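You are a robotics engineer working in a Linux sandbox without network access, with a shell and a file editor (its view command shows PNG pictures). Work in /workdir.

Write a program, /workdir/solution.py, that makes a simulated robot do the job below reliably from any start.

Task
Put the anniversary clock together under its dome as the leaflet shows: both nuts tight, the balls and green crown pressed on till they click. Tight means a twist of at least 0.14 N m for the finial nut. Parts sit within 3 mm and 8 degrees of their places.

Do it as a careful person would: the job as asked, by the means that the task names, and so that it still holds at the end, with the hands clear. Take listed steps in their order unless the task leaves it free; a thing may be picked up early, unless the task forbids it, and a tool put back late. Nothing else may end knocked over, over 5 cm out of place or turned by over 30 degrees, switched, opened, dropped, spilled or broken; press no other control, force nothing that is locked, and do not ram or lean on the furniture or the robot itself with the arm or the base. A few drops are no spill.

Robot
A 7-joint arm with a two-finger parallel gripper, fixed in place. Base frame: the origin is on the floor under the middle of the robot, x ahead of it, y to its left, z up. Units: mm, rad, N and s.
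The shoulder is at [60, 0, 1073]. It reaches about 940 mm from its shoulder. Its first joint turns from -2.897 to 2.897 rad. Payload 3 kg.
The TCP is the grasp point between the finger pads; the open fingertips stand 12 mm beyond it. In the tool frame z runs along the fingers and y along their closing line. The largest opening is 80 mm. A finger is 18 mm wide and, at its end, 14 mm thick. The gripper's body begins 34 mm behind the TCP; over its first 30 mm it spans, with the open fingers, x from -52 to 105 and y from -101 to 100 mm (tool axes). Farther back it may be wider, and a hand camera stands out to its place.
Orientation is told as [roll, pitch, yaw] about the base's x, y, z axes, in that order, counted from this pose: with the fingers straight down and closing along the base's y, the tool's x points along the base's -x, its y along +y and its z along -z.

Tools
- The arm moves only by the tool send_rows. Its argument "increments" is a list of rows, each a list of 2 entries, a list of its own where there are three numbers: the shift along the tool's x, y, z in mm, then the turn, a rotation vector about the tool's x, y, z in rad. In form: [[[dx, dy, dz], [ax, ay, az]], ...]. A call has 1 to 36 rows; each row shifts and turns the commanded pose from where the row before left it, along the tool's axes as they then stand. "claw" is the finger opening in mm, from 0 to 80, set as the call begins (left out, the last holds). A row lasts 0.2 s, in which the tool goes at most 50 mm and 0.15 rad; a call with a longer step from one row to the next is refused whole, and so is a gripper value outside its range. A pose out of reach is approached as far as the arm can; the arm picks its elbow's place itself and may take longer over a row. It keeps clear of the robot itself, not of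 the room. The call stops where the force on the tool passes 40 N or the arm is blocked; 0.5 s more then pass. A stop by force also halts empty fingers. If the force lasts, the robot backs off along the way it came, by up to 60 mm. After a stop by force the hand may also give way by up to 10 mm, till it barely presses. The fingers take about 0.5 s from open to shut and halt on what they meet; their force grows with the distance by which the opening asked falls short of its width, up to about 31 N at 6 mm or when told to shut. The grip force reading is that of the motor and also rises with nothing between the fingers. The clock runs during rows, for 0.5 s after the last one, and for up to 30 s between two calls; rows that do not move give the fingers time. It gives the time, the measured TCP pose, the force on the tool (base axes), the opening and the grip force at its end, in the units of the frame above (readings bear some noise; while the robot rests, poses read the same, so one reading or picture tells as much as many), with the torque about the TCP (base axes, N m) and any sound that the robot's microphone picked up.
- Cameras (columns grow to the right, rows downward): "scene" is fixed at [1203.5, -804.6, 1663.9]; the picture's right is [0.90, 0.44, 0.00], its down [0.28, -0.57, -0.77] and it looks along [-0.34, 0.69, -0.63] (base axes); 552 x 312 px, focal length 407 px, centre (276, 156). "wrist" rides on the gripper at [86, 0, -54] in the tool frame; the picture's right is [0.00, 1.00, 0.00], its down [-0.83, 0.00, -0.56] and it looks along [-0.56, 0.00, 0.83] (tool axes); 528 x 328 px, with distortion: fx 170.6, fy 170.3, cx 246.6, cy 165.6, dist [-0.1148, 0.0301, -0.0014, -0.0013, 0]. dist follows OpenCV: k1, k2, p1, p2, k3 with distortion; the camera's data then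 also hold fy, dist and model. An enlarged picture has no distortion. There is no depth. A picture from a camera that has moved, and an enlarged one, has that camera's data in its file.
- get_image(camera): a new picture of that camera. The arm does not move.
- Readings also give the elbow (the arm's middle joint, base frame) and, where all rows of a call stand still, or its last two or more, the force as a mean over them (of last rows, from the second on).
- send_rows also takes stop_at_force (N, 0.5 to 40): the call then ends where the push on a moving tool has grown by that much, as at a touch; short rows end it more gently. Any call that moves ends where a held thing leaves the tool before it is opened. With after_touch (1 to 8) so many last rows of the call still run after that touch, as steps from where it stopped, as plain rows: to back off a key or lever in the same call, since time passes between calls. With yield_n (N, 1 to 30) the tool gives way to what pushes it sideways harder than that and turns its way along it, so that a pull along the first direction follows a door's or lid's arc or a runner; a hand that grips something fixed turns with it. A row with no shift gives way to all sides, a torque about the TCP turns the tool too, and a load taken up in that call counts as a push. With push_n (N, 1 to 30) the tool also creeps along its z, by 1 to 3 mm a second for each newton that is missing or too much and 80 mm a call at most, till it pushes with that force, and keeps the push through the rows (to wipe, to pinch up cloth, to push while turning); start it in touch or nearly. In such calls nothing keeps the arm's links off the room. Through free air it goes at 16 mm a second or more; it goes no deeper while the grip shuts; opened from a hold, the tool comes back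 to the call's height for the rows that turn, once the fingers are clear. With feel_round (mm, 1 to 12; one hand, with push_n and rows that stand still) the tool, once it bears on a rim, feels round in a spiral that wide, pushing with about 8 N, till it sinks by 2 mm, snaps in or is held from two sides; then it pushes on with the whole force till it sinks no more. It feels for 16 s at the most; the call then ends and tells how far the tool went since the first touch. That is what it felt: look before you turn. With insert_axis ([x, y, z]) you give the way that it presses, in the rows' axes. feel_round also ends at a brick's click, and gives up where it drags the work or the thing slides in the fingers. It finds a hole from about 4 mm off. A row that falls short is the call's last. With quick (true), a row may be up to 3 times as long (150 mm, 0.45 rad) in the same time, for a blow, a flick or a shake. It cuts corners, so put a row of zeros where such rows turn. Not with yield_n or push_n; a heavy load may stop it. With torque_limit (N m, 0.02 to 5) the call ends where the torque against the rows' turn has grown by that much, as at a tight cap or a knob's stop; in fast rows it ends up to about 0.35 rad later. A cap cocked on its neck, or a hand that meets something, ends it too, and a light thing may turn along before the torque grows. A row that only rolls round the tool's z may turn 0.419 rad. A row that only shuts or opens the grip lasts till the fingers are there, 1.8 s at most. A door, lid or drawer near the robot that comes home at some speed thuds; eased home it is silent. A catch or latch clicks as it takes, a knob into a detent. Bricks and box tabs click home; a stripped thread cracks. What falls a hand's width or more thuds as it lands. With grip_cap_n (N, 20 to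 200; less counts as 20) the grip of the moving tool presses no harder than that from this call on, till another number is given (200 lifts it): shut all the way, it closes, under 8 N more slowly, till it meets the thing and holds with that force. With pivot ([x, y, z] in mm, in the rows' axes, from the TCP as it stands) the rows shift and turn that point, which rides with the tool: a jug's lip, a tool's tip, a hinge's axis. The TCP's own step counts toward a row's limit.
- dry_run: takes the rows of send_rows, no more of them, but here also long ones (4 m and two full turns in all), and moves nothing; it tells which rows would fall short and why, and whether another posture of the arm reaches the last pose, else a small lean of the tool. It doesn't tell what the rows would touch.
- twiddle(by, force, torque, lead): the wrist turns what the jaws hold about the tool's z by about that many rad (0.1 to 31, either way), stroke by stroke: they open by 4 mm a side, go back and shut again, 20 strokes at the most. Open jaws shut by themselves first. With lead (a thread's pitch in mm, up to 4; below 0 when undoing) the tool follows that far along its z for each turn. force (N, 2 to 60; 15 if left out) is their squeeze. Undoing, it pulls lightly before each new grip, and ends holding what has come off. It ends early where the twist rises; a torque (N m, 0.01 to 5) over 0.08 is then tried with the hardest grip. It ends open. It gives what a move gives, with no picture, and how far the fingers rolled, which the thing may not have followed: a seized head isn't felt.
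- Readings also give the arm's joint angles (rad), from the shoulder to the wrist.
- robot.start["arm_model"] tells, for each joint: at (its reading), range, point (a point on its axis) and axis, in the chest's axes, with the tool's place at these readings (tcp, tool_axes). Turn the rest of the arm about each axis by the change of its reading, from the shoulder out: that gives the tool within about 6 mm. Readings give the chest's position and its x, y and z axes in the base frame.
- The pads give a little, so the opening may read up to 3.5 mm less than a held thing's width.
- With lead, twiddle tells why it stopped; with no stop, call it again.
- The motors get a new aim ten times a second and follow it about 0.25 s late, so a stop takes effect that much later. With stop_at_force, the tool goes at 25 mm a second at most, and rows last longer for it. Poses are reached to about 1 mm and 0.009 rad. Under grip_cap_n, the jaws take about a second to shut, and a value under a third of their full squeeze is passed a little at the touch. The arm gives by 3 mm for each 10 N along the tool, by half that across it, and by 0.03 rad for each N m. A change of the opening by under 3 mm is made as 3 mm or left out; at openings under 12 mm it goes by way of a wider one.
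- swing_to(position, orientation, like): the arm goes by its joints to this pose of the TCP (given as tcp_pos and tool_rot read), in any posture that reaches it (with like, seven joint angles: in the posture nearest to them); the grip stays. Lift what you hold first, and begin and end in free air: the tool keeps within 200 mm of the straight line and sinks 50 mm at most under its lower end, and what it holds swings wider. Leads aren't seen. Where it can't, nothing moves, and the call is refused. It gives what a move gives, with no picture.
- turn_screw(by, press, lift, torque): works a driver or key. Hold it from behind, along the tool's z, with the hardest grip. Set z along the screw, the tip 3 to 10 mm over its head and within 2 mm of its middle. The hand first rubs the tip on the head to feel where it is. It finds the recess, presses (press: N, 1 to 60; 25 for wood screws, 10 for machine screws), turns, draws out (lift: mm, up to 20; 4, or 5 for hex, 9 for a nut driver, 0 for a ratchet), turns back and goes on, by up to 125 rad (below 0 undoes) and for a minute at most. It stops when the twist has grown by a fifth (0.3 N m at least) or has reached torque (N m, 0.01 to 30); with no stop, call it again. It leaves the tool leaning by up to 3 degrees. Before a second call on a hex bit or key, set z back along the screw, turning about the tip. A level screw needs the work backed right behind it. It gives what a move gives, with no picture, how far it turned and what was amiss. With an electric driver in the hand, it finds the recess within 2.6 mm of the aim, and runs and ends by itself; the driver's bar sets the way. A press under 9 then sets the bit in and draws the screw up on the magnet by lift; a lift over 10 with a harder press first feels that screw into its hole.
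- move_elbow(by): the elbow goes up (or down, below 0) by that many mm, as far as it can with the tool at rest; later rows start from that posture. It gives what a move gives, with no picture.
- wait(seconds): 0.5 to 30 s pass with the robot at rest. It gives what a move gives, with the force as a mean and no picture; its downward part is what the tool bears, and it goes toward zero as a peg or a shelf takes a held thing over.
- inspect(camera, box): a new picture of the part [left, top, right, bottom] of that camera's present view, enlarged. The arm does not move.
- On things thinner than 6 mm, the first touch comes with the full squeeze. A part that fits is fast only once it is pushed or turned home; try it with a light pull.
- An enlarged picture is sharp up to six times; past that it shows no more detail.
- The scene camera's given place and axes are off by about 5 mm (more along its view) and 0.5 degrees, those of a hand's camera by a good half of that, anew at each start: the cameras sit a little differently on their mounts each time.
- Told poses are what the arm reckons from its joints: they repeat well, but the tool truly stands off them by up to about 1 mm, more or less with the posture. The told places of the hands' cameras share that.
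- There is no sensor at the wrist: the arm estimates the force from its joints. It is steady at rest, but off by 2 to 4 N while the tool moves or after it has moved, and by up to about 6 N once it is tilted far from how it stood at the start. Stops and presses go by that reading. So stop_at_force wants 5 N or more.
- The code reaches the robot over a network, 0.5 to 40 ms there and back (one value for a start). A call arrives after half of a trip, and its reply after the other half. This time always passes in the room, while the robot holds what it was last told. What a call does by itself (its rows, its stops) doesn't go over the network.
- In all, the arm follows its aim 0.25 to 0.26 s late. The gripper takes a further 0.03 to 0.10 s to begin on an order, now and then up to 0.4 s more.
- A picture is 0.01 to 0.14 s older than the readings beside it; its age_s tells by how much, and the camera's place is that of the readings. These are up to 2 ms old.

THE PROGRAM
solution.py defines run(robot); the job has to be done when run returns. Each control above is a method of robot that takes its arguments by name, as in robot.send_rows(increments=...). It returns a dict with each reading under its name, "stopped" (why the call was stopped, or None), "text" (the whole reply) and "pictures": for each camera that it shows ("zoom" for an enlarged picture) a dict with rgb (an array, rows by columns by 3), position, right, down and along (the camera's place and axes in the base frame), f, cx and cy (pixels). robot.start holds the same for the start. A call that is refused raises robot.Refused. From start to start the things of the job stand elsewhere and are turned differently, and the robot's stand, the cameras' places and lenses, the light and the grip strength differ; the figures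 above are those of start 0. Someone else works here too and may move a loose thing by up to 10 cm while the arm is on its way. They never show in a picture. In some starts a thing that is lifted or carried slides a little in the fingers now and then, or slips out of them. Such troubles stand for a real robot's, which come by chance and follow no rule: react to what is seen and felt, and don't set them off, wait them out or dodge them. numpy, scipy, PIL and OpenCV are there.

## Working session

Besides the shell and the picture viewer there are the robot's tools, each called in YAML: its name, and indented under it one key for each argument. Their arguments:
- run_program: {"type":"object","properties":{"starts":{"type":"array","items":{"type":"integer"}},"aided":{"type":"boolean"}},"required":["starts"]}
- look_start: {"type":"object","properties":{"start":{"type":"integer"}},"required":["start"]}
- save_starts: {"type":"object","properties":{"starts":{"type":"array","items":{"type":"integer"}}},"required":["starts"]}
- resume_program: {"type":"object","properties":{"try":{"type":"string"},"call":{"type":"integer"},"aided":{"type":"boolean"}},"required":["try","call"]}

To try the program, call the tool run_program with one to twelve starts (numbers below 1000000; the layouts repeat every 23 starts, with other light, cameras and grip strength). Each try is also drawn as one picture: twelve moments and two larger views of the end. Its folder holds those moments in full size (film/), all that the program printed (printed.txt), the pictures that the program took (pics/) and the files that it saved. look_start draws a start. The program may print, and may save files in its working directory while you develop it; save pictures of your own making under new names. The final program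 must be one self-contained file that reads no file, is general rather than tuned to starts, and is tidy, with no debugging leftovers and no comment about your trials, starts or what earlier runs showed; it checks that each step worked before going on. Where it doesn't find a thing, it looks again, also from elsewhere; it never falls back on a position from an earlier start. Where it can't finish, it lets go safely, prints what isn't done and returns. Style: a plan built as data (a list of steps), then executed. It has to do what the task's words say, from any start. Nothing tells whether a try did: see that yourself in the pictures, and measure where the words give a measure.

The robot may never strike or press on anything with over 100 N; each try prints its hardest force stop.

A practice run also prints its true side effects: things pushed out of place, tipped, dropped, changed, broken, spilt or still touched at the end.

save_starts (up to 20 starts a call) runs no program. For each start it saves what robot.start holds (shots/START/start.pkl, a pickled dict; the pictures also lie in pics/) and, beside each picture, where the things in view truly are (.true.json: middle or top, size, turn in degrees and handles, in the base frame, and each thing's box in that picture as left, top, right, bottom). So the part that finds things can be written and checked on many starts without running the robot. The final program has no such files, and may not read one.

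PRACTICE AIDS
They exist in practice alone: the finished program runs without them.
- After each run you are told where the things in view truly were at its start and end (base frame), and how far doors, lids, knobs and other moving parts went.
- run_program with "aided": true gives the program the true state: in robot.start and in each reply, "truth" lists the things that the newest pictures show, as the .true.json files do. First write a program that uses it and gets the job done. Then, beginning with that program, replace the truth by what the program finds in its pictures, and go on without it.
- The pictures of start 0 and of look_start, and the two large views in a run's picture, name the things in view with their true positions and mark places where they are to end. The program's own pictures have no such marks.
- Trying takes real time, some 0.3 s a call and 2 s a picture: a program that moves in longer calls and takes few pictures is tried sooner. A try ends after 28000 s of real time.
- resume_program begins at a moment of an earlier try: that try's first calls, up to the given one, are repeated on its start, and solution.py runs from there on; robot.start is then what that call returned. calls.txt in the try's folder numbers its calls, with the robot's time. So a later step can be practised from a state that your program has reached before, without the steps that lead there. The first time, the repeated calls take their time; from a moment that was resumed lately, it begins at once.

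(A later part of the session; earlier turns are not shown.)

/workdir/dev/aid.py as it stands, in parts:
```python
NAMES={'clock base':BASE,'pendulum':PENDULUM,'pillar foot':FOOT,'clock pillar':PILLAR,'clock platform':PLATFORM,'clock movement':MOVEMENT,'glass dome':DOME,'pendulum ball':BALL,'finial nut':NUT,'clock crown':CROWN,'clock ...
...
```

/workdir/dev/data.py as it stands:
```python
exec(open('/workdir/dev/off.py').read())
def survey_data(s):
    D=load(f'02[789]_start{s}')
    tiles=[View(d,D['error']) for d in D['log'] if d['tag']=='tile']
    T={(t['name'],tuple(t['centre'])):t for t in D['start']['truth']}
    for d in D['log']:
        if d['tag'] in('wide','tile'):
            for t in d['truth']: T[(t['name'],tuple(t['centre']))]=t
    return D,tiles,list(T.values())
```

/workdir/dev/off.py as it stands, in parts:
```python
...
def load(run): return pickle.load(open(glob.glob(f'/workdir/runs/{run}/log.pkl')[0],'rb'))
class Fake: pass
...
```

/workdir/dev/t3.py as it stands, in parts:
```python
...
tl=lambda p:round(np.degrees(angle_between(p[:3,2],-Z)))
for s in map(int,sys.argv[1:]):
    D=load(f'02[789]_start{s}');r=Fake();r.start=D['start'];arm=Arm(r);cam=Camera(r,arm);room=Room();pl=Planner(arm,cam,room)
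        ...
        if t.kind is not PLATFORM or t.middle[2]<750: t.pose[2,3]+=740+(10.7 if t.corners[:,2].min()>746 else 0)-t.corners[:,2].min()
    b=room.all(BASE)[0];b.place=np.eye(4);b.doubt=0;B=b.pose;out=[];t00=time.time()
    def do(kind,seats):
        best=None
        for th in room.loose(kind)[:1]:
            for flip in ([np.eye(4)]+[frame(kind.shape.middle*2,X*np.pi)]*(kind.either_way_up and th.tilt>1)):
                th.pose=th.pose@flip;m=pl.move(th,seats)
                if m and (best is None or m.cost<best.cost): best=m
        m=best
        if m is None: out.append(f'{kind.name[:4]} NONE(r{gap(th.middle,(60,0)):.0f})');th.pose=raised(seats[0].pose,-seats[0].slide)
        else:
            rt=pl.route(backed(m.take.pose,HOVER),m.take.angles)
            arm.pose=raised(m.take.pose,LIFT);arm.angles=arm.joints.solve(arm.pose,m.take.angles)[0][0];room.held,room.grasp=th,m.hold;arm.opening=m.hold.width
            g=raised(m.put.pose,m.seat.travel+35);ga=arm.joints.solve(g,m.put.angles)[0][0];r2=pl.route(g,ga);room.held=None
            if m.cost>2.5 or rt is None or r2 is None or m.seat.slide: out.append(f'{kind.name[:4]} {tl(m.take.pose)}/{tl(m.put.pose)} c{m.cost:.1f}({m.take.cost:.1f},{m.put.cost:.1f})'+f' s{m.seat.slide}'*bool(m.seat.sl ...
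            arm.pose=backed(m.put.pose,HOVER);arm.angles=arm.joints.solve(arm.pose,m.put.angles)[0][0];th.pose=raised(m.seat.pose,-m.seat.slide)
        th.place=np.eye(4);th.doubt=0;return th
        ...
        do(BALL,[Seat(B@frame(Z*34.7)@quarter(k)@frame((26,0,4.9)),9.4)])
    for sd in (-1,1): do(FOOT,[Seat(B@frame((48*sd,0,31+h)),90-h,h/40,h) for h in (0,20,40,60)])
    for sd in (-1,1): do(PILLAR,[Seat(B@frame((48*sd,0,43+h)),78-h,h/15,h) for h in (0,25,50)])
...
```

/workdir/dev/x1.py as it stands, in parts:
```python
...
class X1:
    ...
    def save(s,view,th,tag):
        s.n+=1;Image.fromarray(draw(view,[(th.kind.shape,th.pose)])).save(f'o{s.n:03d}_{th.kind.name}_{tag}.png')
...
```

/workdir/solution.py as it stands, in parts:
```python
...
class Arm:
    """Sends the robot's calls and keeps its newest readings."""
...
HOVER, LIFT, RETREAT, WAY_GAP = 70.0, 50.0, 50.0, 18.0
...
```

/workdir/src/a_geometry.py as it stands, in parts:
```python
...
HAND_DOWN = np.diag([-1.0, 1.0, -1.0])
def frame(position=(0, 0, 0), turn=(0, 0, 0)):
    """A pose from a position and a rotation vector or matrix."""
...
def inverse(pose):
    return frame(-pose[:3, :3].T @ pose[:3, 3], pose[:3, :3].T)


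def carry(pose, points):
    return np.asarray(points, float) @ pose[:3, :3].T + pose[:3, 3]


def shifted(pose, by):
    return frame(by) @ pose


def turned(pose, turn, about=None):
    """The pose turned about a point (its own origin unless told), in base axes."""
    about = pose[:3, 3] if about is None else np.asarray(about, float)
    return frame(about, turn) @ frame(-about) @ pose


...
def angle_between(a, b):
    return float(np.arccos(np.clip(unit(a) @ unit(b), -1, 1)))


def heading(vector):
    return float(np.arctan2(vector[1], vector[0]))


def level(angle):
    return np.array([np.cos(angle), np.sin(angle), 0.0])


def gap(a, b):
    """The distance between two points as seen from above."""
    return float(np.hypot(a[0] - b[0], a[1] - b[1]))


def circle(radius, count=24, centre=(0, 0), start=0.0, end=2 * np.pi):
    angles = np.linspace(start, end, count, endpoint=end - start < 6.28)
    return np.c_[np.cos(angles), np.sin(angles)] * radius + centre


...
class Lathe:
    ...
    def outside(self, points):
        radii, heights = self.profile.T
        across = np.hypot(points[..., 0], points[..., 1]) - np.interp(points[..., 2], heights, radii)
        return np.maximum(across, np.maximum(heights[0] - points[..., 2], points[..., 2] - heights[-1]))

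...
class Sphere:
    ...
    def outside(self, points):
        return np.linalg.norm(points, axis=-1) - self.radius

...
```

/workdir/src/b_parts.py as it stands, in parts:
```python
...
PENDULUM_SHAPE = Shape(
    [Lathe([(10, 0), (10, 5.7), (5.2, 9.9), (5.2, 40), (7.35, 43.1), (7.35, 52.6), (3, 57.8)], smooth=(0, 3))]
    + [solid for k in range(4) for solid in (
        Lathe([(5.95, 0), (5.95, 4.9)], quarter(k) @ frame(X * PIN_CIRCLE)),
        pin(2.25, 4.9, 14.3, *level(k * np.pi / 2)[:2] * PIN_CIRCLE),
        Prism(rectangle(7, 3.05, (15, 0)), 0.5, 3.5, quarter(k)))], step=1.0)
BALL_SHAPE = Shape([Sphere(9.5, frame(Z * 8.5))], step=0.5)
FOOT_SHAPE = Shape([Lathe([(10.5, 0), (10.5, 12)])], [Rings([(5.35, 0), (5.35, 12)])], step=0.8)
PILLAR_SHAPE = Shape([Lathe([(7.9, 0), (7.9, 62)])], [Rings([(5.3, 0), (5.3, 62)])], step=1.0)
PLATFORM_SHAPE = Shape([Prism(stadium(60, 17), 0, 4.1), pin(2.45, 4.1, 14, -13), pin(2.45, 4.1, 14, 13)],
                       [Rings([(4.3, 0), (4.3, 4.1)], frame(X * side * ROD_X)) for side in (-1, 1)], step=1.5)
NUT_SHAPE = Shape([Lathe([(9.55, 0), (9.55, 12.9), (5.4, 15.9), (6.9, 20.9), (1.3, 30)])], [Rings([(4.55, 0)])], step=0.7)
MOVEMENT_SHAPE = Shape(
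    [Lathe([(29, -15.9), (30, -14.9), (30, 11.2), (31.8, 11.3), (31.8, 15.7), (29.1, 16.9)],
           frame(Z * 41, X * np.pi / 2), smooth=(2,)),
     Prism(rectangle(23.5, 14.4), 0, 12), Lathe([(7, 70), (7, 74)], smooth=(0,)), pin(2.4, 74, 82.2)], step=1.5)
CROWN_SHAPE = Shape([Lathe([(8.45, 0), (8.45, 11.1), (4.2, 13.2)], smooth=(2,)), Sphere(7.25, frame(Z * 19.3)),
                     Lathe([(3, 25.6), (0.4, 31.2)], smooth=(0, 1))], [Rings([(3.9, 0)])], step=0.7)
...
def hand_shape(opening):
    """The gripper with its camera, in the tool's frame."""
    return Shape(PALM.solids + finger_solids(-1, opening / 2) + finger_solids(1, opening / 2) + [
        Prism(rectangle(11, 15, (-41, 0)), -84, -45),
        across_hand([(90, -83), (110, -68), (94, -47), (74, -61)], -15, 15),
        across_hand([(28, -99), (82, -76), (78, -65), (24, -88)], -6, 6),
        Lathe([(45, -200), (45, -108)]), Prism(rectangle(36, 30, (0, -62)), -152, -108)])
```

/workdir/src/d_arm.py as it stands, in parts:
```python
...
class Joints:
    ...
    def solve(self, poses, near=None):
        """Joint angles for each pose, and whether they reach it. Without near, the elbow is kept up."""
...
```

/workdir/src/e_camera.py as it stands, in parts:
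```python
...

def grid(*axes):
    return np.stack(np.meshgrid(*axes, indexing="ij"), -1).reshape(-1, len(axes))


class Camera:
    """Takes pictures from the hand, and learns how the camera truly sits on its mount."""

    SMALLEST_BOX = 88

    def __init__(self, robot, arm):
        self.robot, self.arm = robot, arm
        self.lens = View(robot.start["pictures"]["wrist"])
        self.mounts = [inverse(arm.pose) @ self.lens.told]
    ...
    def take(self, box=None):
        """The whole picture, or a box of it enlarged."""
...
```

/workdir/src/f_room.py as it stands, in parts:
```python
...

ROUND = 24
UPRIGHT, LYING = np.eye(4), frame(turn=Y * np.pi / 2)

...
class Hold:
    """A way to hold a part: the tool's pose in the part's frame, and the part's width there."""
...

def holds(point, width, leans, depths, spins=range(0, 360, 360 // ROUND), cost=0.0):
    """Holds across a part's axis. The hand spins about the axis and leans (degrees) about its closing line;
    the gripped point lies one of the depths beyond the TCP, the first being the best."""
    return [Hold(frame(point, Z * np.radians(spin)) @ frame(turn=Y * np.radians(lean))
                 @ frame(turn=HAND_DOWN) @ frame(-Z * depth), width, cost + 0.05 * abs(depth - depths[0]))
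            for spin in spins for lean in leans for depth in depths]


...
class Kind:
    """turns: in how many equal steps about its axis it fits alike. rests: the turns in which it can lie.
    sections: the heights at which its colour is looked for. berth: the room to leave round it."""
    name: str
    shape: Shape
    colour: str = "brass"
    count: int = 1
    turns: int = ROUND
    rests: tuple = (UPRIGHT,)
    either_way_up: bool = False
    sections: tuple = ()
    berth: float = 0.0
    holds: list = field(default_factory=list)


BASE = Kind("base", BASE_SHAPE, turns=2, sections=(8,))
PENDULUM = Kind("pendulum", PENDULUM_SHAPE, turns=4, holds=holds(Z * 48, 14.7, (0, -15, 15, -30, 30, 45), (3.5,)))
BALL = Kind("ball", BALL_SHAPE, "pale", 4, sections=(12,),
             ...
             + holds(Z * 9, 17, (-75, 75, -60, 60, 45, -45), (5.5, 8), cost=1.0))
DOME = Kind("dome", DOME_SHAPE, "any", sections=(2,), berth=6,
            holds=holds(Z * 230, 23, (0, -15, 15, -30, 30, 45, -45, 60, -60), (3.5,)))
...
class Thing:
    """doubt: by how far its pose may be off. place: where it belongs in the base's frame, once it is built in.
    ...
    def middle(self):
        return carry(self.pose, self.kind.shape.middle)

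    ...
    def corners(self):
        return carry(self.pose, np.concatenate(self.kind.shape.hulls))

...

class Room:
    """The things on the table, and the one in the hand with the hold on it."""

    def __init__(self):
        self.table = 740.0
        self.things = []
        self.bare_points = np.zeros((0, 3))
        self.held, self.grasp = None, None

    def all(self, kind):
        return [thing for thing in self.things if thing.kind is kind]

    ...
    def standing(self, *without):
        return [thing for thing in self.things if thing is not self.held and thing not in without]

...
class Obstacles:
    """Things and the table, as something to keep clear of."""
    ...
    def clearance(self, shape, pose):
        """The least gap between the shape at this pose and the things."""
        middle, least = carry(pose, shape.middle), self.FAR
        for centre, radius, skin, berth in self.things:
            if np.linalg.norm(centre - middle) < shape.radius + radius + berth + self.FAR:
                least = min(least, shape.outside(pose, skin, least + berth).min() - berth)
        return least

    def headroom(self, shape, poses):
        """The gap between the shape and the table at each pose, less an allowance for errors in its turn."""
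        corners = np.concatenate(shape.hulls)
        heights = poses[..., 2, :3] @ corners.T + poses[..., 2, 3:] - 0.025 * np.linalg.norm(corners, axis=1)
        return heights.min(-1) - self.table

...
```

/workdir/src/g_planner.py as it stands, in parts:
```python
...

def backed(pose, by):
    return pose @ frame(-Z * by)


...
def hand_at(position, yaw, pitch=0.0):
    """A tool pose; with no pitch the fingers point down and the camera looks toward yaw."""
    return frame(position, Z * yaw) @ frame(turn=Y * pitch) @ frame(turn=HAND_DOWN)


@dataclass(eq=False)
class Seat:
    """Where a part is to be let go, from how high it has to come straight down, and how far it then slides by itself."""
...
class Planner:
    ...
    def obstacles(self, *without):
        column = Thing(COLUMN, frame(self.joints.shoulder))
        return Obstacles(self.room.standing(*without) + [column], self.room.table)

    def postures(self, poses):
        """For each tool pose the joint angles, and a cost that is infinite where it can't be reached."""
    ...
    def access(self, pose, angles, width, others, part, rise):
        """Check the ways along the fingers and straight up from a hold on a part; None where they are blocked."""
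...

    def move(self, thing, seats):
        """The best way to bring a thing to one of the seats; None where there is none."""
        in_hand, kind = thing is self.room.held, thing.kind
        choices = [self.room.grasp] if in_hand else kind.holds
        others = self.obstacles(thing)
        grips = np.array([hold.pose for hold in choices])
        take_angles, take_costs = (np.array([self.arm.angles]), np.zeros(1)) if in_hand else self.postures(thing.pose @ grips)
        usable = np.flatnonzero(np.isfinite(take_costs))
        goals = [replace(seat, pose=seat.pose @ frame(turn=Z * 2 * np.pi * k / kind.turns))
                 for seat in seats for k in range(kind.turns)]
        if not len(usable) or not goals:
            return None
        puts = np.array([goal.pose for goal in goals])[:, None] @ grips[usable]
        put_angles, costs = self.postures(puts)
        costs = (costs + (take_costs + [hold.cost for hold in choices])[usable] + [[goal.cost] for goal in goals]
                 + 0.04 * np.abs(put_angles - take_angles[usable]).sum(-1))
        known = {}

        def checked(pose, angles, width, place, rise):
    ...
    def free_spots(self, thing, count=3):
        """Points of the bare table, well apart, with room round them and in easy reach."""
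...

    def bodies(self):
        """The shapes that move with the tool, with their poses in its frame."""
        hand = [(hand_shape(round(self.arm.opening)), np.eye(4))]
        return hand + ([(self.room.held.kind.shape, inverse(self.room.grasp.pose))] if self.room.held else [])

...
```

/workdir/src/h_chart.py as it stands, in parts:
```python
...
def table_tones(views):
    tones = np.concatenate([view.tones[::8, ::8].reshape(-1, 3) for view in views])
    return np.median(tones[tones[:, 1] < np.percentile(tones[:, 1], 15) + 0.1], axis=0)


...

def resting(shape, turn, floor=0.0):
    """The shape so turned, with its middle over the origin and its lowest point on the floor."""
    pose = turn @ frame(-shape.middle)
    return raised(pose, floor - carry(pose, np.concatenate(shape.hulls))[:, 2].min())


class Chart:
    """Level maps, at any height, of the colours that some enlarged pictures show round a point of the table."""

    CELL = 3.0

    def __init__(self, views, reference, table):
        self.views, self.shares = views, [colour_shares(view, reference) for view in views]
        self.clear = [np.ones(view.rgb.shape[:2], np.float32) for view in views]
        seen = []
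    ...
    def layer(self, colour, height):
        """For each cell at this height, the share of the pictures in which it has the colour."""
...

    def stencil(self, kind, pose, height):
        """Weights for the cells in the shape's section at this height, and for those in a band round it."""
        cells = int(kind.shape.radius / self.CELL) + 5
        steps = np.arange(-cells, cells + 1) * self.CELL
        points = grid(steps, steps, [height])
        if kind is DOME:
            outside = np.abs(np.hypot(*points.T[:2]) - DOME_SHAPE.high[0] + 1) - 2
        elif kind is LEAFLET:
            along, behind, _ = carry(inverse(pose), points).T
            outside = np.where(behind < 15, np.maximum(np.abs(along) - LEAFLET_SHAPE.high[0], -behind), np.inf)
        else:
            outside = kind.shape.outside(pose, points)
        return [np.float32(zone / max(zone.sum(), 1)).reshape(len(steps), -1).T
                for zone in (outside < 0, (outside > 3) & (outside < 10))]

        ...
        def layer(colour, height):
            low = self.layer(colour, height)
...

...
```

```bash
cd /workdir; python3 - <<'E'
p='dev/t3.py';s=open(p).read()
s=s.replace("if m is None: out.append(","if m is None: diag(th,seats);out.append(")
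s=s.replace("for s in map(int,sys.argv[1:]):",'''def diag(th,seats):
    k=th.kind;others=pl.obstacles(th);G=np.array([h.pose for h in k.holds])
    lean=lambda h:round(np.degrees(np.arctan2(h.pose[2,0],-h.pose[2,2])))
    A,C=pl.postures(th.pose@G)
    R=[i for i in range(len(G)) if np.isfinite(C[i])]
    T=[i for i in R if pl.access(th.pose@G[i],A[i],k.holds[i].width,others,th,LIFT)]
    se=seats[-1];A2,C2=pl.postures(se.pose@G);R2=[i for i in range(len(G)) if np.isfinite(C2[i])]
    P=[i for i in R2 if pl.access(se.pose@G[i],A2[i],k.holds[i].width,others,Thing(k,se.pose),se.travel+LIFT)]
    f=lambda I:sorted({lean(k.holds[i]) for i in I})
    near=sorted((round(o.kind.shape.outside(o.pose,th.middle[None],200)[0]),o.kind.name) for o in room.standing(th))[:3]
    print(s,k.name,'r',round(gap(th.middle,(60,0))),'az-rel',round(np.degrees(heading(th.pose[:3,2 if th.tilt>1 else 0])-heading(th.middle-(60,0,0)))),'z',th.middle[2].round(),'reach',f(R),'take',f(T),'| base r',round(gap(B[:3,3],(60,0))),'reach',f(R2),'put',f(P),near)
for s in map(int,sys.argv[1:]):''')
open(p,'w').write(s)
E
export OMP_NUM_THREADS=1 OPENBLAS_NUM_THREADS=1; timeout 550 python3 dev/t3.py 46 48 50 62 64 63 65 > /tmp/a & timeout 550 python3 dev/t3.py 47 49 53 59 61 67 >/tmp/b; wait; sort /tmp/a /tmp/b | grep reach
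```

```text
46 ball r 470 az-rel -19 z 749.0 reach [-25, -15, 0, 15, 25, 35] take [-25, -15, 0, 15, 25, 35] | base r 716 reach [-25, -15, 0, 15, 25, 35] put [] [(40, 'nut'), (50, 'board'), (107, 'foot')]
46 ball r 598 az-rel -56 z 749.0 reach [-25, -15, 0, 15, 25, 35] take [-25, -15, 0, 15, 25, 35] | base r 716 reach [-25, -15, 0, 15, 25, 35] put [] [(55, 'board'), (188, 'foot'), (211, 'ball')]
46 nut r 734 az-rel 122 z 750.0 reach [-90, -75, -60, -45, 60, 75, 90] take [] | base r 716 reach [-90, -75, -60, -45, 0, 45, 60, 75, 90] put [-75, -60, -45, 0, 45, 60, 75, 90] [(60, 'rest'), (62, 'dome'), (127, 'base')]
46 platform r 875 az-rel 23 z 747.0 reach [] take [] | base r 716 reach [-30, -15, 0, 15, 30] put [-30, -15, 0, 15, 30] [(188, 'rest'), (278, 'nut'), (283, 'dome')]
47 crown r 702 az-rel 54 z 748.0 reach [-90, -75, -60] take [] | base r 546 reach [-90, -75, -60, -45, 0, 45, 60, 75, 90] put [-90, -75, -60, -45, 0, 45, 60, 75, 90] [(44, 'leaflet'), (133, 'base'), (173, 'pendulum')]
47 nut r 682 az-rel -63 z 750.0 reach [-90, -75, -60, -45, 60, 75, 90] take [] | base r 546 reach [-90, -75, -60, -45, 0, 45, 60, 75, 90] put [-75, -60, -45, 0, 45, 60, 75, 90] [(53, 'dome'), (94, 'rest'), (128, 'nut')]
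48 movement r 759 az-rel -74 z 781.0 reach [-30, -15, 0, 15, 30] take [] | base r 624 reach [-30, -15, 0, 15, 30] put [-30, -15, 0, 15, 30] [(67, 'leaflet'), (79, 'base'), (106, 'ball')]
49 crown r 796 az-rel -192 z 748.0 reach [-90, -75, -60, 75, 90] take [] | base r 664 reach [-90, -75, -60, -45, 0, 45, 60, 75, 90] put [-90, -75, -60, -45, 0, 45, 60, 75, 90] [(51, 'base'), (77, 'leaflet'), (102, 'pendulum')]
50 crown r 802 az-rel -4 z 748.0 reach [] take [] | base r 642 reach [-90, -75, -60, -45, 0, 45, 60, 75, 90] put [-90, -75, -60, -45, 0, 45, 60, 75, 90] [(86, 'base'), (93, 'leaflet'), (137, 'pendulum')]
50 nut r 507 az-rel 3 z 750.0 reach [-90, -75, -60, -45, 60, 75, 90] take [] | base r 642 reach [-90, -75, -60, -45, 0, 45, 60, 75, 90] put [-90, -75, -60, -45, 0, 45, 60, 75, 90] [(44, 'movement'), (46, 'nut'), (55, 'base')]
53 ball r 781 az-rel -79 z 749.0 reach [-25, -15, 0, 15, 25, 35] take [] | base r 759 reach [-25, -15, 0, 15, 25, 35] put [-25, -15, 15, 25, 35] [(9, 'board'), (105, 'foot'), (169, 'foot')]
53 movement r 799 az-rel -126 z 781.0 reach [-30, -15, 0, 15, 30] take [] | base r 759 reach [-30, -15, 0, 15, 30] put [-30, -15, 0, 15, 30] [(64, 'dome'), (87, 'leaflet'), (120, 'base')]
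59 nut r 813 az-rel -6 z 750.0 reach [] take [] | base r 680 reach [-90, -75, -60, -45, 0, 45, 60, 75, 90] put [-90, -75, -60, -45, 0, 45, 60, 75, 90] [(49, 'nut'), (104, 'rest'), (223, 'movement')]
61 crown r 785 az-rel 43 z 748.0 reach [] take [] | base r 542 reach [-90, -75, -60, -45, 0, 45, 60, 75, 90] put [-90, -75, -60, -45, 0, 45, 60, 75, 90] [(90, 'board'), (136, 'leaflet'), (225, 'base')]
61 foot r 848 az-rel -60 z 746.0 reach [] take [] | base r 542 reach [-60, -30, -15, 0, 15, 30, 60, 90] put [-60, -30, -15, 0, 15, 30, 60, 90] [(91, 'foot'), (110, 'board'), (159, 'crown')]
62 crown r 803 az-rel 48 z 748.0 reach [] take [] | base r 673 reach [-90, -75, -60, -45, 0, 45, 60, 75, 90] put [-90, -75, -60, -45, 0, 45, 60, 75, 90] [(75, 'leaflet'), (137, 'base'), (162, 'platform')]
63 ball r 659 az-rel -84 z 760.0 reach [-25, -15, 0, 15, 25, 35] take [-25, -15, 0, 15, 25, 35] | base r 710 reach [-25, -15, 0, 15, 25, 35] put [] [(9, 'board'), (76, 'foot'), (126, 'foot')]
63 movement r 736 az-rel 3 z 781.0 reach [-30, -15, 0, 15, 30] take [] | base r 710 reach [-30, -15, 0, 15, 30] put [-30, -15, 0, 15, 30] [(94, 'base'), (98, 'platform'), (100, 'foot')]
64 nut r 699 az-rel 124 z 750.0 reach [-90, -75, -60, -45, 60, 75, 90] take [] | base r 707 reach [-90, -75, -60, -45, 0, 45, 60, 75, 90] put [-90, -75, -60, -45, 0, 45, 60, 75, 90] [(50, 'rest'), (60, 'movement'), (127, 'base')]
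65 ball r 589 az-rel -69 z 749.0 reach [-25, -15, 0, 15, 25, 35] take [] | base r 583 reach [-25, -15, 0, 15, 25, 35] put [-25, -15, 15, 25, 35] [(9, 'board'), (130, 'foot'), (149, 'crown')]
67 nut r 880 az-rel -163 z 750.0 reach [] take [] | base r 459 reach [-90, -75, -60, -45, 0, 45, 60, 75, 90] put [-90, -75, -60, -45, 0, 45, 60, 75, 90] [(50, 'leaflet'), (130, 'nut'), (145, 'movement')]
```

```bash
cd /workdir; python3 - <<'E'
p='src/f_room.py';s=open(p).read()
a=s.index('def holds(');b=s.index('@dataclass(eq=False)\nclass Kind')
s=s[:a]+'''def holds(point, width, leans, depths, spins=range(0, 360, 360 // ROUND), cost=0.0, asides=(0,)):
    """Holds across a part's axis. The hand spins about the axis and leans (degrees) about its closing line; the
    gripped point lies one of the depths beyond the TCP (the first is the best) and maybe aside from the pads' middle."""
    return [Hold(frame(point, Z * np.radians(spin)) @ frame(turn=Y * np.radians(lean)) @ frame(turn=HAND_DOWN)
                 @ frame((aside, 0, -depth)), width, cost + 0.05 * abs(depth - depths[0]))
            for spin in spins for lean in leans for depth in depths for aside in asides]


'''+s[b:]
s=s.replace('''    sections: the heights at which its colour is looked for. berth: the room to leave round it."""''','''    sections: the heights at which its colour is looked for. berth: the room to leave round it.
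    holds: those to build it in with. pinch_at: where else it can be held to move it on the table."""''')
s=s.replace('''    holds: list = field(default_factory=list)
''','''    holds: list = field(default_factory=list)
    pinch_at: tuple = ()
''')
a=s.index('PENDULUM = Kind');b=s.index('DOME = Kind')
s=s[:a]+'''PENDULUM = Kind("pendulum", PENDULUM_SHAPE, turns=4, pinch_at=(Z * 48,),
                holds=holds(Z * 48, 14.7, (0, -15, 15, -30, 30, 45), (3.5,)))
BALL = Kind("ball", BALL_SHAPE, "pale", 4, sections=(12,), pinch_at=(Z * 8.5,),
            holds=holds(Z * 8.5, 19, (-10, 10, -17, 17, -25, 25, 35), (5, 7.5))
            + holds(Z * 8.5, 19, (-12, 12, 20), (7,), cost=0.7, asides=(-3.5, 3.5)))
FOOT = Kind("foot", FOOT_SHAPE, count=2, rests=(UPRIGHT, LYING), either_way_up=True, pinch_at=(Z * 7,),
            holds=holds(Z * 6, 21, (0, -15, 15), (7.5, 9.5)) + holds(Z * 7.5, 21, (-30, 30), (9,))
            + holds(Z * 6, 21, (-90, 90, -60, 60), (3.5, 7), cost=0.5))
PILLAR = Kind("pillar", PILLAR_SHAPE, "green", 2, rests=(UPRIGHT, LYING), either_way_up=True,
              pinch_at=(Z * 9, Z * 31, Z * 53), holds=holds(Z * 53, 15.7, (0, -90, 90), (3.5, 6))
              + holds(Z * 53, 15.7, (-15, 15, -30, 30, 45, 60, -60), (3.5, 7.5), cost=0.2))
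PLATFORM = Kind("platform", PLATFORM_SHAPE, turns=2, sections=(3,), pinch_at=((-13, 0, 11), (13, 0, 11)),
                holds=holds(Z * 2, 34, (0, -15, 15), (11, 12.5), (0, 180))
                + holds(Z * 11, 31, (0, -15, 15, -30, 30), (7, 9.5), (90, 270), cost=0.5)
                + holds(Z * 2, 34, (0,), (11, 12.5), (0, 180), cost=0.8, asides=(-28, 28)))
NUT = Kind("nut", NUT_SHAPE, count=2, rests=(UPRIGHT, LYING), pinch_at=(Z * 6.4, Z * 20),
           holds=holds(Z * 6.4, 19, (0, -90, 90), (3.5, 7))
           + holds(Z * 6.4, 19, (-75, 75, -60, 60, 45, -45), (5, 7.5), cost=1.0))
MOVEMENT = Kind("movement", MOVEMENT_SHAPE, "any", turns=1, sections=(6, 30, 55), pinch_at=(Z * 79.5,),
                holds=holds(Z * 54, 32.8, (0, -15, 15, -30, 30), (3.5,), (0, 180))
                + holds(Z * 41, 60, (-28, 28), (6,), (90, 270), cost=0.8))
CROWN = Kind("crown", CROWN_SHAPE, "green", rests=(UPRIGHT, frame(turn=Y * np.radians(97))), pinch_at=(Z * 7, Z * 19),
             holds=holds(Z * 9, 17, (0, -90, 90), (3.5, 5.5, 7))
             + holds(Z * 9, 17, (-75, 75, -60, 60, 45, -45), (5.5, 8), cost=1.0))
'''+s[b:]
s=s.replace('''class Room:
''','''def pinches(thing):
    """Holds from any side on a thing as it lies; those that close square on its surface are the best."""
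    skin, found = carry(thing.pose, thing.kind.shape.skin), []
    for rank, point in enumerate(carry(thing.pose, np.reshape(thing.kind.pinch_at, (-1, 3)))):
        for yaw, pitch, depth in grid(np.radians(range(0, 360, 15)), np.radians([0, -15, 15, -30, 30, -40]), (5, 8)):
            tool = hand_at(point, yaw, pitch) @ frame(-Z * depth)
            x, y, z = carry(inverse(tool), skin).T
            across = y[(np.abs(x) < 9) & (z < 12) & (z > -5)]
            askew = abs(np.sin(2 * angle_between(tool[:3, 1], thing.pose[:3, 2])))
            found.append(Hold(inverse(thing.pose) @ tool @ frame(Y * (across.min() + across.max()) / 2), np.ptp(across),
                              1 + askew + abs(tool[:3, 1] @ thing.pose[:3, 2]) + 0.3 * rank + 0.05 * depth))
    return found


class Room:
''')
s=s.replace('''ROUND = 24
''','''ROUND = 24
''')
open(p,'w').write(s)

p='src/g_planner.py';s=open(p).read()
a=s.index('def backed(');b=s.index('@dataclass(eq=False)\nclass Seat')
helpers=s[a:b];s=s[:a]+s[b:]
s=s.replace('''    def move(self, thing, seats):
        """The best way to bring a thing to one of the seats; None where there is none."""
        in_hand, kind = thing is self.room.held, thing.kind
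        choices = [self.room.grasp] if in_hand else kind.holds
''','''    def move(self, thing, seats, choices):
        """The best way to bring a thing to one of the seats in one of the holds; None where there is none."""
        in_hand, kind = thing is self.room.held, thing.kind
''')
s=s.replace('''        goals = [replace(seat, pose=seat.pose @ frame(turn=Z * 2 * np.pi * k / kind.turns))
                 for seat in seats for k in range(kind.turns)]
''','''        goals = [replace(seat, pose=seat.pose @ frame(turn=Z * 2 * np.pi * k / kind.turns))
                 for seat in seats for k in range(kind.turns if seat.pose[2, 2] > 0.9 else 1)]
''')
s=s.replace('''    def bodies(self):''','''    def table_seats(self, thing, rest=None):
        """Seats on free spots of the table, at any heading, for the thing in the given turn or as it lies."""
        shape = thing.kind.shape
        if rest is None:
            rest = min(thing.kind.rests, key=lambda turn: abs(turn[2, 2] - thing.pose[2, 2]))
            down = inverse(thing.pose)[:3, 2]
            rest = rest @ frame(turn=Z * (np.pi - heading(down)) * (rest is not UPRIGHT))
        yaws = [0] if rest[2, 2] > 0.9 and thing.kind.turns == ROUND else np.radians(range(0, 360, 30))
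        return [Seat(shifted(resting(shape, frame(turn=Z * yaw) @ rest), spot), 0.0, 0.1 * rank)
                for rank, spot in enumerate(self.free_spots(thing)) for yaw in yaws]

    def bodies(self):''')
open(p,'w').write(s)
p='src/h_chart.py';s=open(p).read()
a=s.index('def resting(');b=s.index('class Chart')
rest=s[a:b];s=s[:a]+s[b:]
s=s.replace('''    def stencil(''','''    def bare_points(self):
        """Points of the table that are bare for some way round."""
        bare = cv2.erode(np.uint8(self.layer("table", 0) > 0.45), np.ones((25, 25)), borderValue=0)
        return self.origin + np.argwhere(bare[::10, ::10].T) @ np.array([X, Y]) * 10 * self.CELL

    def stencil(''')
open(p,'w').write(s)
p='src/a_geometry.py';s=open(p).read()
s=s.replace('def turned(pose',helpers.replace('def backed','def backed')+'def turned(pose')
s=s.replace('def circle(','''def grid(*axes):
    return np.stack(np.meshgrid(*axes, indexing="ij"), -1).reshape(-1, len(axes))


def circle(''')
s+='\n\n'+rest.rstrip()+'\n'
open(p,'w').write(s)
p='src/e_camera.py';s=open(p).read()
a=s.index('def grid(');b=s.index('class Camera');s=s[:a]+s[b:]
open(p,'w').write(s)

p='dev/t3.py';s=open(p).read()
s=s.replace("m=pl.move(th,seats)","m=pl.move(th,seats,kind.holds)")
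s=s.replace("        m=best\n","""        m=best
        if m is None or m.cost>3.5:
            t0=time.time();st=pl.move(th,pl.table_seats(th),kind.holds+pinches(th))
            if st:
                old=th.pose;th.pose=st.seat.pose;m2=pl.move(th,seats,kind.holds)
                out.append(f'STAGE {kind.name[:4]}(direct {m and round(m.cost,1)}) c{st.cost:.1f} hold{st.hold.cost:.1f} w{st.hold.width:.0f} tilt{tl(st.take.pose)} acc{st.take.cost:.1f} then {m2 and round(m2.cost,1)} t{time.time()-t0:.0f}');m=m2
""")
s=s.replace("    b=room.all(BASE)[0]","""    if not os.path.exists(f'/workdir/dev/bare{s}.npy'):
        D_,tiles,T_=survey_data(s);np.save(f'/workdir/dev/bare{s}.npy',Chart(tiles,table_tones(tiles),740.).bare_points())
    room.bare_points=np.load(f'/workdir/dev/bare{s}.npy')
    b=room.all(BASE)[0]""")
s=s.replace("for h in (0,20,40,60)","for h in (0,25,47,60)")
open(p,'w').write(s)
E
export OMP_NUM_THREADS=1 OPENBLAS_NUM_THREADS=1; timeout 570 python3 dev/t3.py $(seq 46 2 68) > /tmp/a & timeout 570 python3 dev/t3.py $(seq 47 2 68) >/tmp/b; wait; sort /tmp/a /tmp/b
```

```text
46 0 19 foot 30/30 c1.5(0.0,0.2) s25 | foot 0/0 c2.2(0.8,0.1) s47 | STAGE plat(direct None) c2.1 hold1.3 w38 tilt30 acc0.0 then 0.2 t0 | STAGE nut(direct None) c2.9 hold2.5 w31 tilt15 acc0.0 then 1.2 t4
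47 1 24 foot 0/0 c1.4(0.0,0.2) s47 | foot 0/0 c1.4(0.0,0.2) s47 | STAGE nut(direct None) c2.9 hold2.3 w31 tilt15 acc0.1 then 1.2 t4 | STAGE crow(direct None) c2.0 hold1.8 w19 tilt0 acc0.1 then 1.6 t2
48 2 16 foot 0/0 c1.4(0.0,0.2) s47 | foot 0/0 c1.4(0.0,0.2) s47 | STAGE move(direct None) c1.4 hold1.3 w14 tilt0 acc0.0 then 0.1 t2
49 3 20 foot 30/30 c1.5(0.0,0.2) s25 | foot 30/30 c1.5(0.0,0.1) s25 | crow NONE(r796)
49 crown r 796 az-rel -192 z 748.0 reach [-90, -75, -60, 75, 90] take [] | base r 664 reach [-90, -75, -60, -45, 0, 45, 60, 75, 90] put [-90, -75, -60, -45, 0, 45, 60, 75, 90] [(51, 'base'), (77, 'leaflet'), (102, 'pendulum')]
50 4 20 foot 0/0 c1.4(0.0,0.2) s47 | foot 30/30 c1.3(0.0,0.1) s25 | STAGE nut(direct None) c3.0 hold2.6 w32 tilt0 acc0.2 then 1.2 t3 | nut 45/45 c2.6(0.0,0.2) | STAGE crow(direct None) c3.6 hold3.0 w31 tilt15 acc0.0 then 1.9 t2
51 5 20 foot 0/0 c1.4(0.0,0.2) s47 | foot 30/30 c1.4(0.0,0.1) s25 | crow 7/90 c2.7(0.0,1.4)
52 6 17 foot 30/30 c1.4(0.0,0.2) s25 | foot 30/30 c1.4(0.0,0.1) s25 | nut 15/75 c2.5(0.1,0.2)
53 7 13 ball 12/12 c2.8(1.5,0.3) | foot 0/0 c1.4(0.0,0.2) s47 | foot 30/30 c1.4(0.0,0.2) s25 | nut 45/45 c2.7(0.0,0.2) | STAGE move(direct None) c1.8 hold1.3 w22 tilt15 acc0.0 then 0.1 t1
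54 8 14 foot 30/30 c1.4(0.0,0.2) s25 | foot 0/0 c1.4(0.0,0.2) s47
55 9 14 foot 0/0 c2.2(0.8,0.1) s47 | foot 30/30 c1.4(0.0,0.2) s25
56 10 15 foot 30/30 c1.4(0.0,0.2) s25 | foot 30/30 c1.6(0.2,0.2) s25
57 11 21 foot 0/0 c1.4(0.0,0.2) s47 | foot 0/0 c1.4(0.0,0.2) s47 | STAGE nut(direct 3.5) c2.1 hold1.6 w19 tilt0 acc0.5 then 1.3 t6 | nut 0/90 c1.3(0.0,0.2) NOROUTE2
58 12 17 foot 30/30 c1.4(0.0,0.2) s25 | foot 30/30 c1.3(0.0,0.2) s25 | nut 15/75 c2.7(0.0,0.4)
59 13 14 foot 30/30 c1.3(0.0,0.2) s25 | foot 30/30 c1.4(0.0,0.2) s25 | STAGE nut(direct None) c2.0 hold1.6 w20 tilt15 acc0.0 then 1.3 t1
60 14 16 foot 30/30 c1.3(0.0,0.2) s25 | foot 0/0 c1.4(0.0,0.2) s47 | crow 22/75 c2.5(0.0,0.2)
61 15 19 foot 30/30 c1.5(0.0,0.2) s25 | foot 30/30 c1.5(0.0,0.1) s25 | STAGE crow(direct None) c1.5 hold1.4 w17 tilt0 acc0.0 then 2.2 t2
62 16 14 foot 0/0 c1.4(0.0,0.2) s47 | foot 0/0 c2.2(0.8,0.1) s47 | STAGE crow(direct None) c2.2 hold1.6 w18 tilt15 acc0.2 then 1.8 t1
63 17 20 foot 0/0 c1.4(0.0,0.2) s47 | foot 0/0 c1.4(0.0,0.2) s47 | STAGE move(direct None) c1.4 hold1.3 w14 tilt0 acc0.1 then 0.1 t2
64 18 20 foot 0/0 c1.4(0.0,0.2) s47 | foot 30/30 c1.3(0.0,0.2) s25 | pill 0/90 c2.9(0.0,0.0) s25 | STAGE nut(direct None) c2.0 hold1.4 w20 tilt15 acc0.2 then 1.7 t3
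65 19 19 foot 30/30 c1.4(0.0,0.2) s25 | foot 30/30 c1.3(0.0,0.2) s25 | STAGE nut(direct 4.4) c0.1 hold0.0 w19 tilt0 acc0.0 then 1.2 t3
66 20 19 foot 30/30 c1.2(0.0,0.2) s25 | foot 0/0 c1.4(0.0,0.2) s47
67 21 17 foot 30/30 c1.3(0.0,0.2) s25 | foot 0/0 c1.4(0.0,0.2) s47 | nut NONE(r880)
67 nut r 880 az-rel -163 z 750.0 reach [] take [] | base r 459 reach [-90, -75, -60, -45, 0, 45, 60, 75, 90] put [-90, -75, -60, -45, 0, 45, 60, 75, 90] [(50, 'leaflet'), (130, 'nut'), (145, 'movement')]
68 22 17 foot 30/30 c1.3(0.0,0.2) s25 | foot 0/90 c3.0(0.3,0.0) s47
```

```bash
cd /workdir; sed -i 's/pinch_at=(Z \* 79.5,)/pinch_at=(Z * 81.7,)/' src/f_room.py; cat > dev/t4.py <<'E'
exec(open('/workdir/dev/data.py').read())
K={k.name:k for k in NAMES.values()}
for s,kind in ((67,NUT),(49,CROWN)):
    D=load(f'02[789]_start{s}');r=Fake();r.start=D['start'];arm=Arm(r);cam=Camera(r,arm);room=Room();pl=Planner(arm,cam,room)
    room.things=[Thing(K[n],p,1.0) for n,p in pickle.load(open(f'/workdir/dev/found{s}.pkl','rb'))]
    th=max(room.all(kind),key=lambda t:gap(t.middle,(60,0)));th.pose[2,3]+=740-th.corners[:,2].min()
    print(th.middle,[t['centre'] for t in D['truth'] if NAMES[t['name']] is kind],arm.joints.low,arm.joints.high)
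    a=heading(th.middle-(60,0,0))
    for p in (-20,-30,-35,-40,-45,-50,-55):
        R=np.arange(820,920,2.);P=np.array([hand_at(level(a)*x+(60,0,749.5),a,np.radians(p))@frame(-Z*8) for x in R])
        q,ok=arm.joints.solve(P);print(p,R[ok].max() if ok.any() else None,Obstacles([],740).headroom(hand_shape(30),P[0]).round(1),q[ok][-1:])
    H=kind.holds+pinches(th);A,C=pl.postures(th.pose@np.array([h.pose for h in H]));ot=pl.obstacles(th)
    I=[i for i in range(len(H)) if np.isfinite(C[i])];print(len(I),'reachable')
    G=[(round(ot.clearance(hand_shape(round(H[i].width+7)),th.pose@H[i].pose),1),round(H[i].cost,1),round(H[i].width),round(np.degrees(angle_between((th.pose@H[i].pose)[:3,2],-Z)))) for i in I]
    print(sorted(G)[::-1][:8])
E
python3 dev/t4.py
```

```text
[904.45 246.37 749.55] [[905.0, 246.0, 749.0], [859.0, 92.0, 749.0]] [-2.79 -1.66 -2.79  0.6  -2.79 -0.51 -3.58] [2.79 1.66 2.79 2.97 2.79 3.05 2.01]
-20 856.0 2.4 [[ 0.28  1.42  0.    0.66  0.    0.71 -0.  ]]
-30 878.0 1.5 [[ 0.28  1.49  0.    0.61  0.    0.52 -0.  ]]
-35 884.0 -2.0 [[ 0.28  1.5   0.    0.65  0.    0.39 -0.  ]]
-40 890.0 -11.4 [[ 0.28  1.54  0.    0.61  0.    0.29 -0.  ]]
-45 892.0 -20.7 [[ 0.28  1.56  0.    0.63  0.    0.17 -0.  ]]
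-50 892.0 -29.8 [[ 0.28  1.58  0.    0.64  0.    0.05 -0.  ]]
-55 890.0 -40.3 [[ 0.28  1.62  0.    0.63 -0.   -0.06  0.  ]]
4 reachable
[(np.float64(-4.5), np.float64(1.9), 19, 30), (np.float64(-4.5), np.float64(1.9), 19, 30), (np.float64(-22.6), np.float64(2.6), 20, 30), (np.float64(-22.6), np.float64(2.6), 20, 30)]
[566.63 613.42 747.84] [[566.0, 613.0, 748.0]] [-2.79 -1.66 -2.79  0.6  -2.79 -0.51 -3.58] [2.79 1.66 2.79 2.97 2.79 3.05 2.01]
-20 858.0 2.4 [[0.88 1.46 0.   0.6  0.   0.74 0.  ]]
-30 878.0 1.5 [[ 0.88  1.49  0.    0.61 -0.    0.51  0.  ]]
-35 884.0 -2.0 [[ 0.88  1.49 -0.    0.65 -0.    0.38  0.  ]]
-40 890.0 -11.4 [[ 0.88  1.54 -0.    0.62 -0.    0.29  0.  ]]
-45 892.0 -20.7 [[ 0.88  1.55 -0.    0.64 -0.    0.16  0.  ]]
-50 892.0 -29.8 [[ 0.88  1.58 -0.    0.64 -0.    0.05  0.  ]]
-55 890.0 -40.3 [[ 0.88  1.62 -0.    0.63  0.   -0.07 -0.  ]]
118 reachable
[(np.float64(22.3), np.float64(2.7), 20, 0), (np.float64(20.1), np.float64(2.6), 20, 0), (np.float64(18.1), np.float64(2.5), 22, 15), (np.float64(15.8), np.float64(2.4), 22, 15), (np.float64(15.3), np.float64(1.7), 18, 15), (np.float64(15.2), np.float64(2.8), 20, 0), (np.float64(15.1), np.float64(2.7), 20, 0), (np.float64(14.7), 0.2, 17, 7)]
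```

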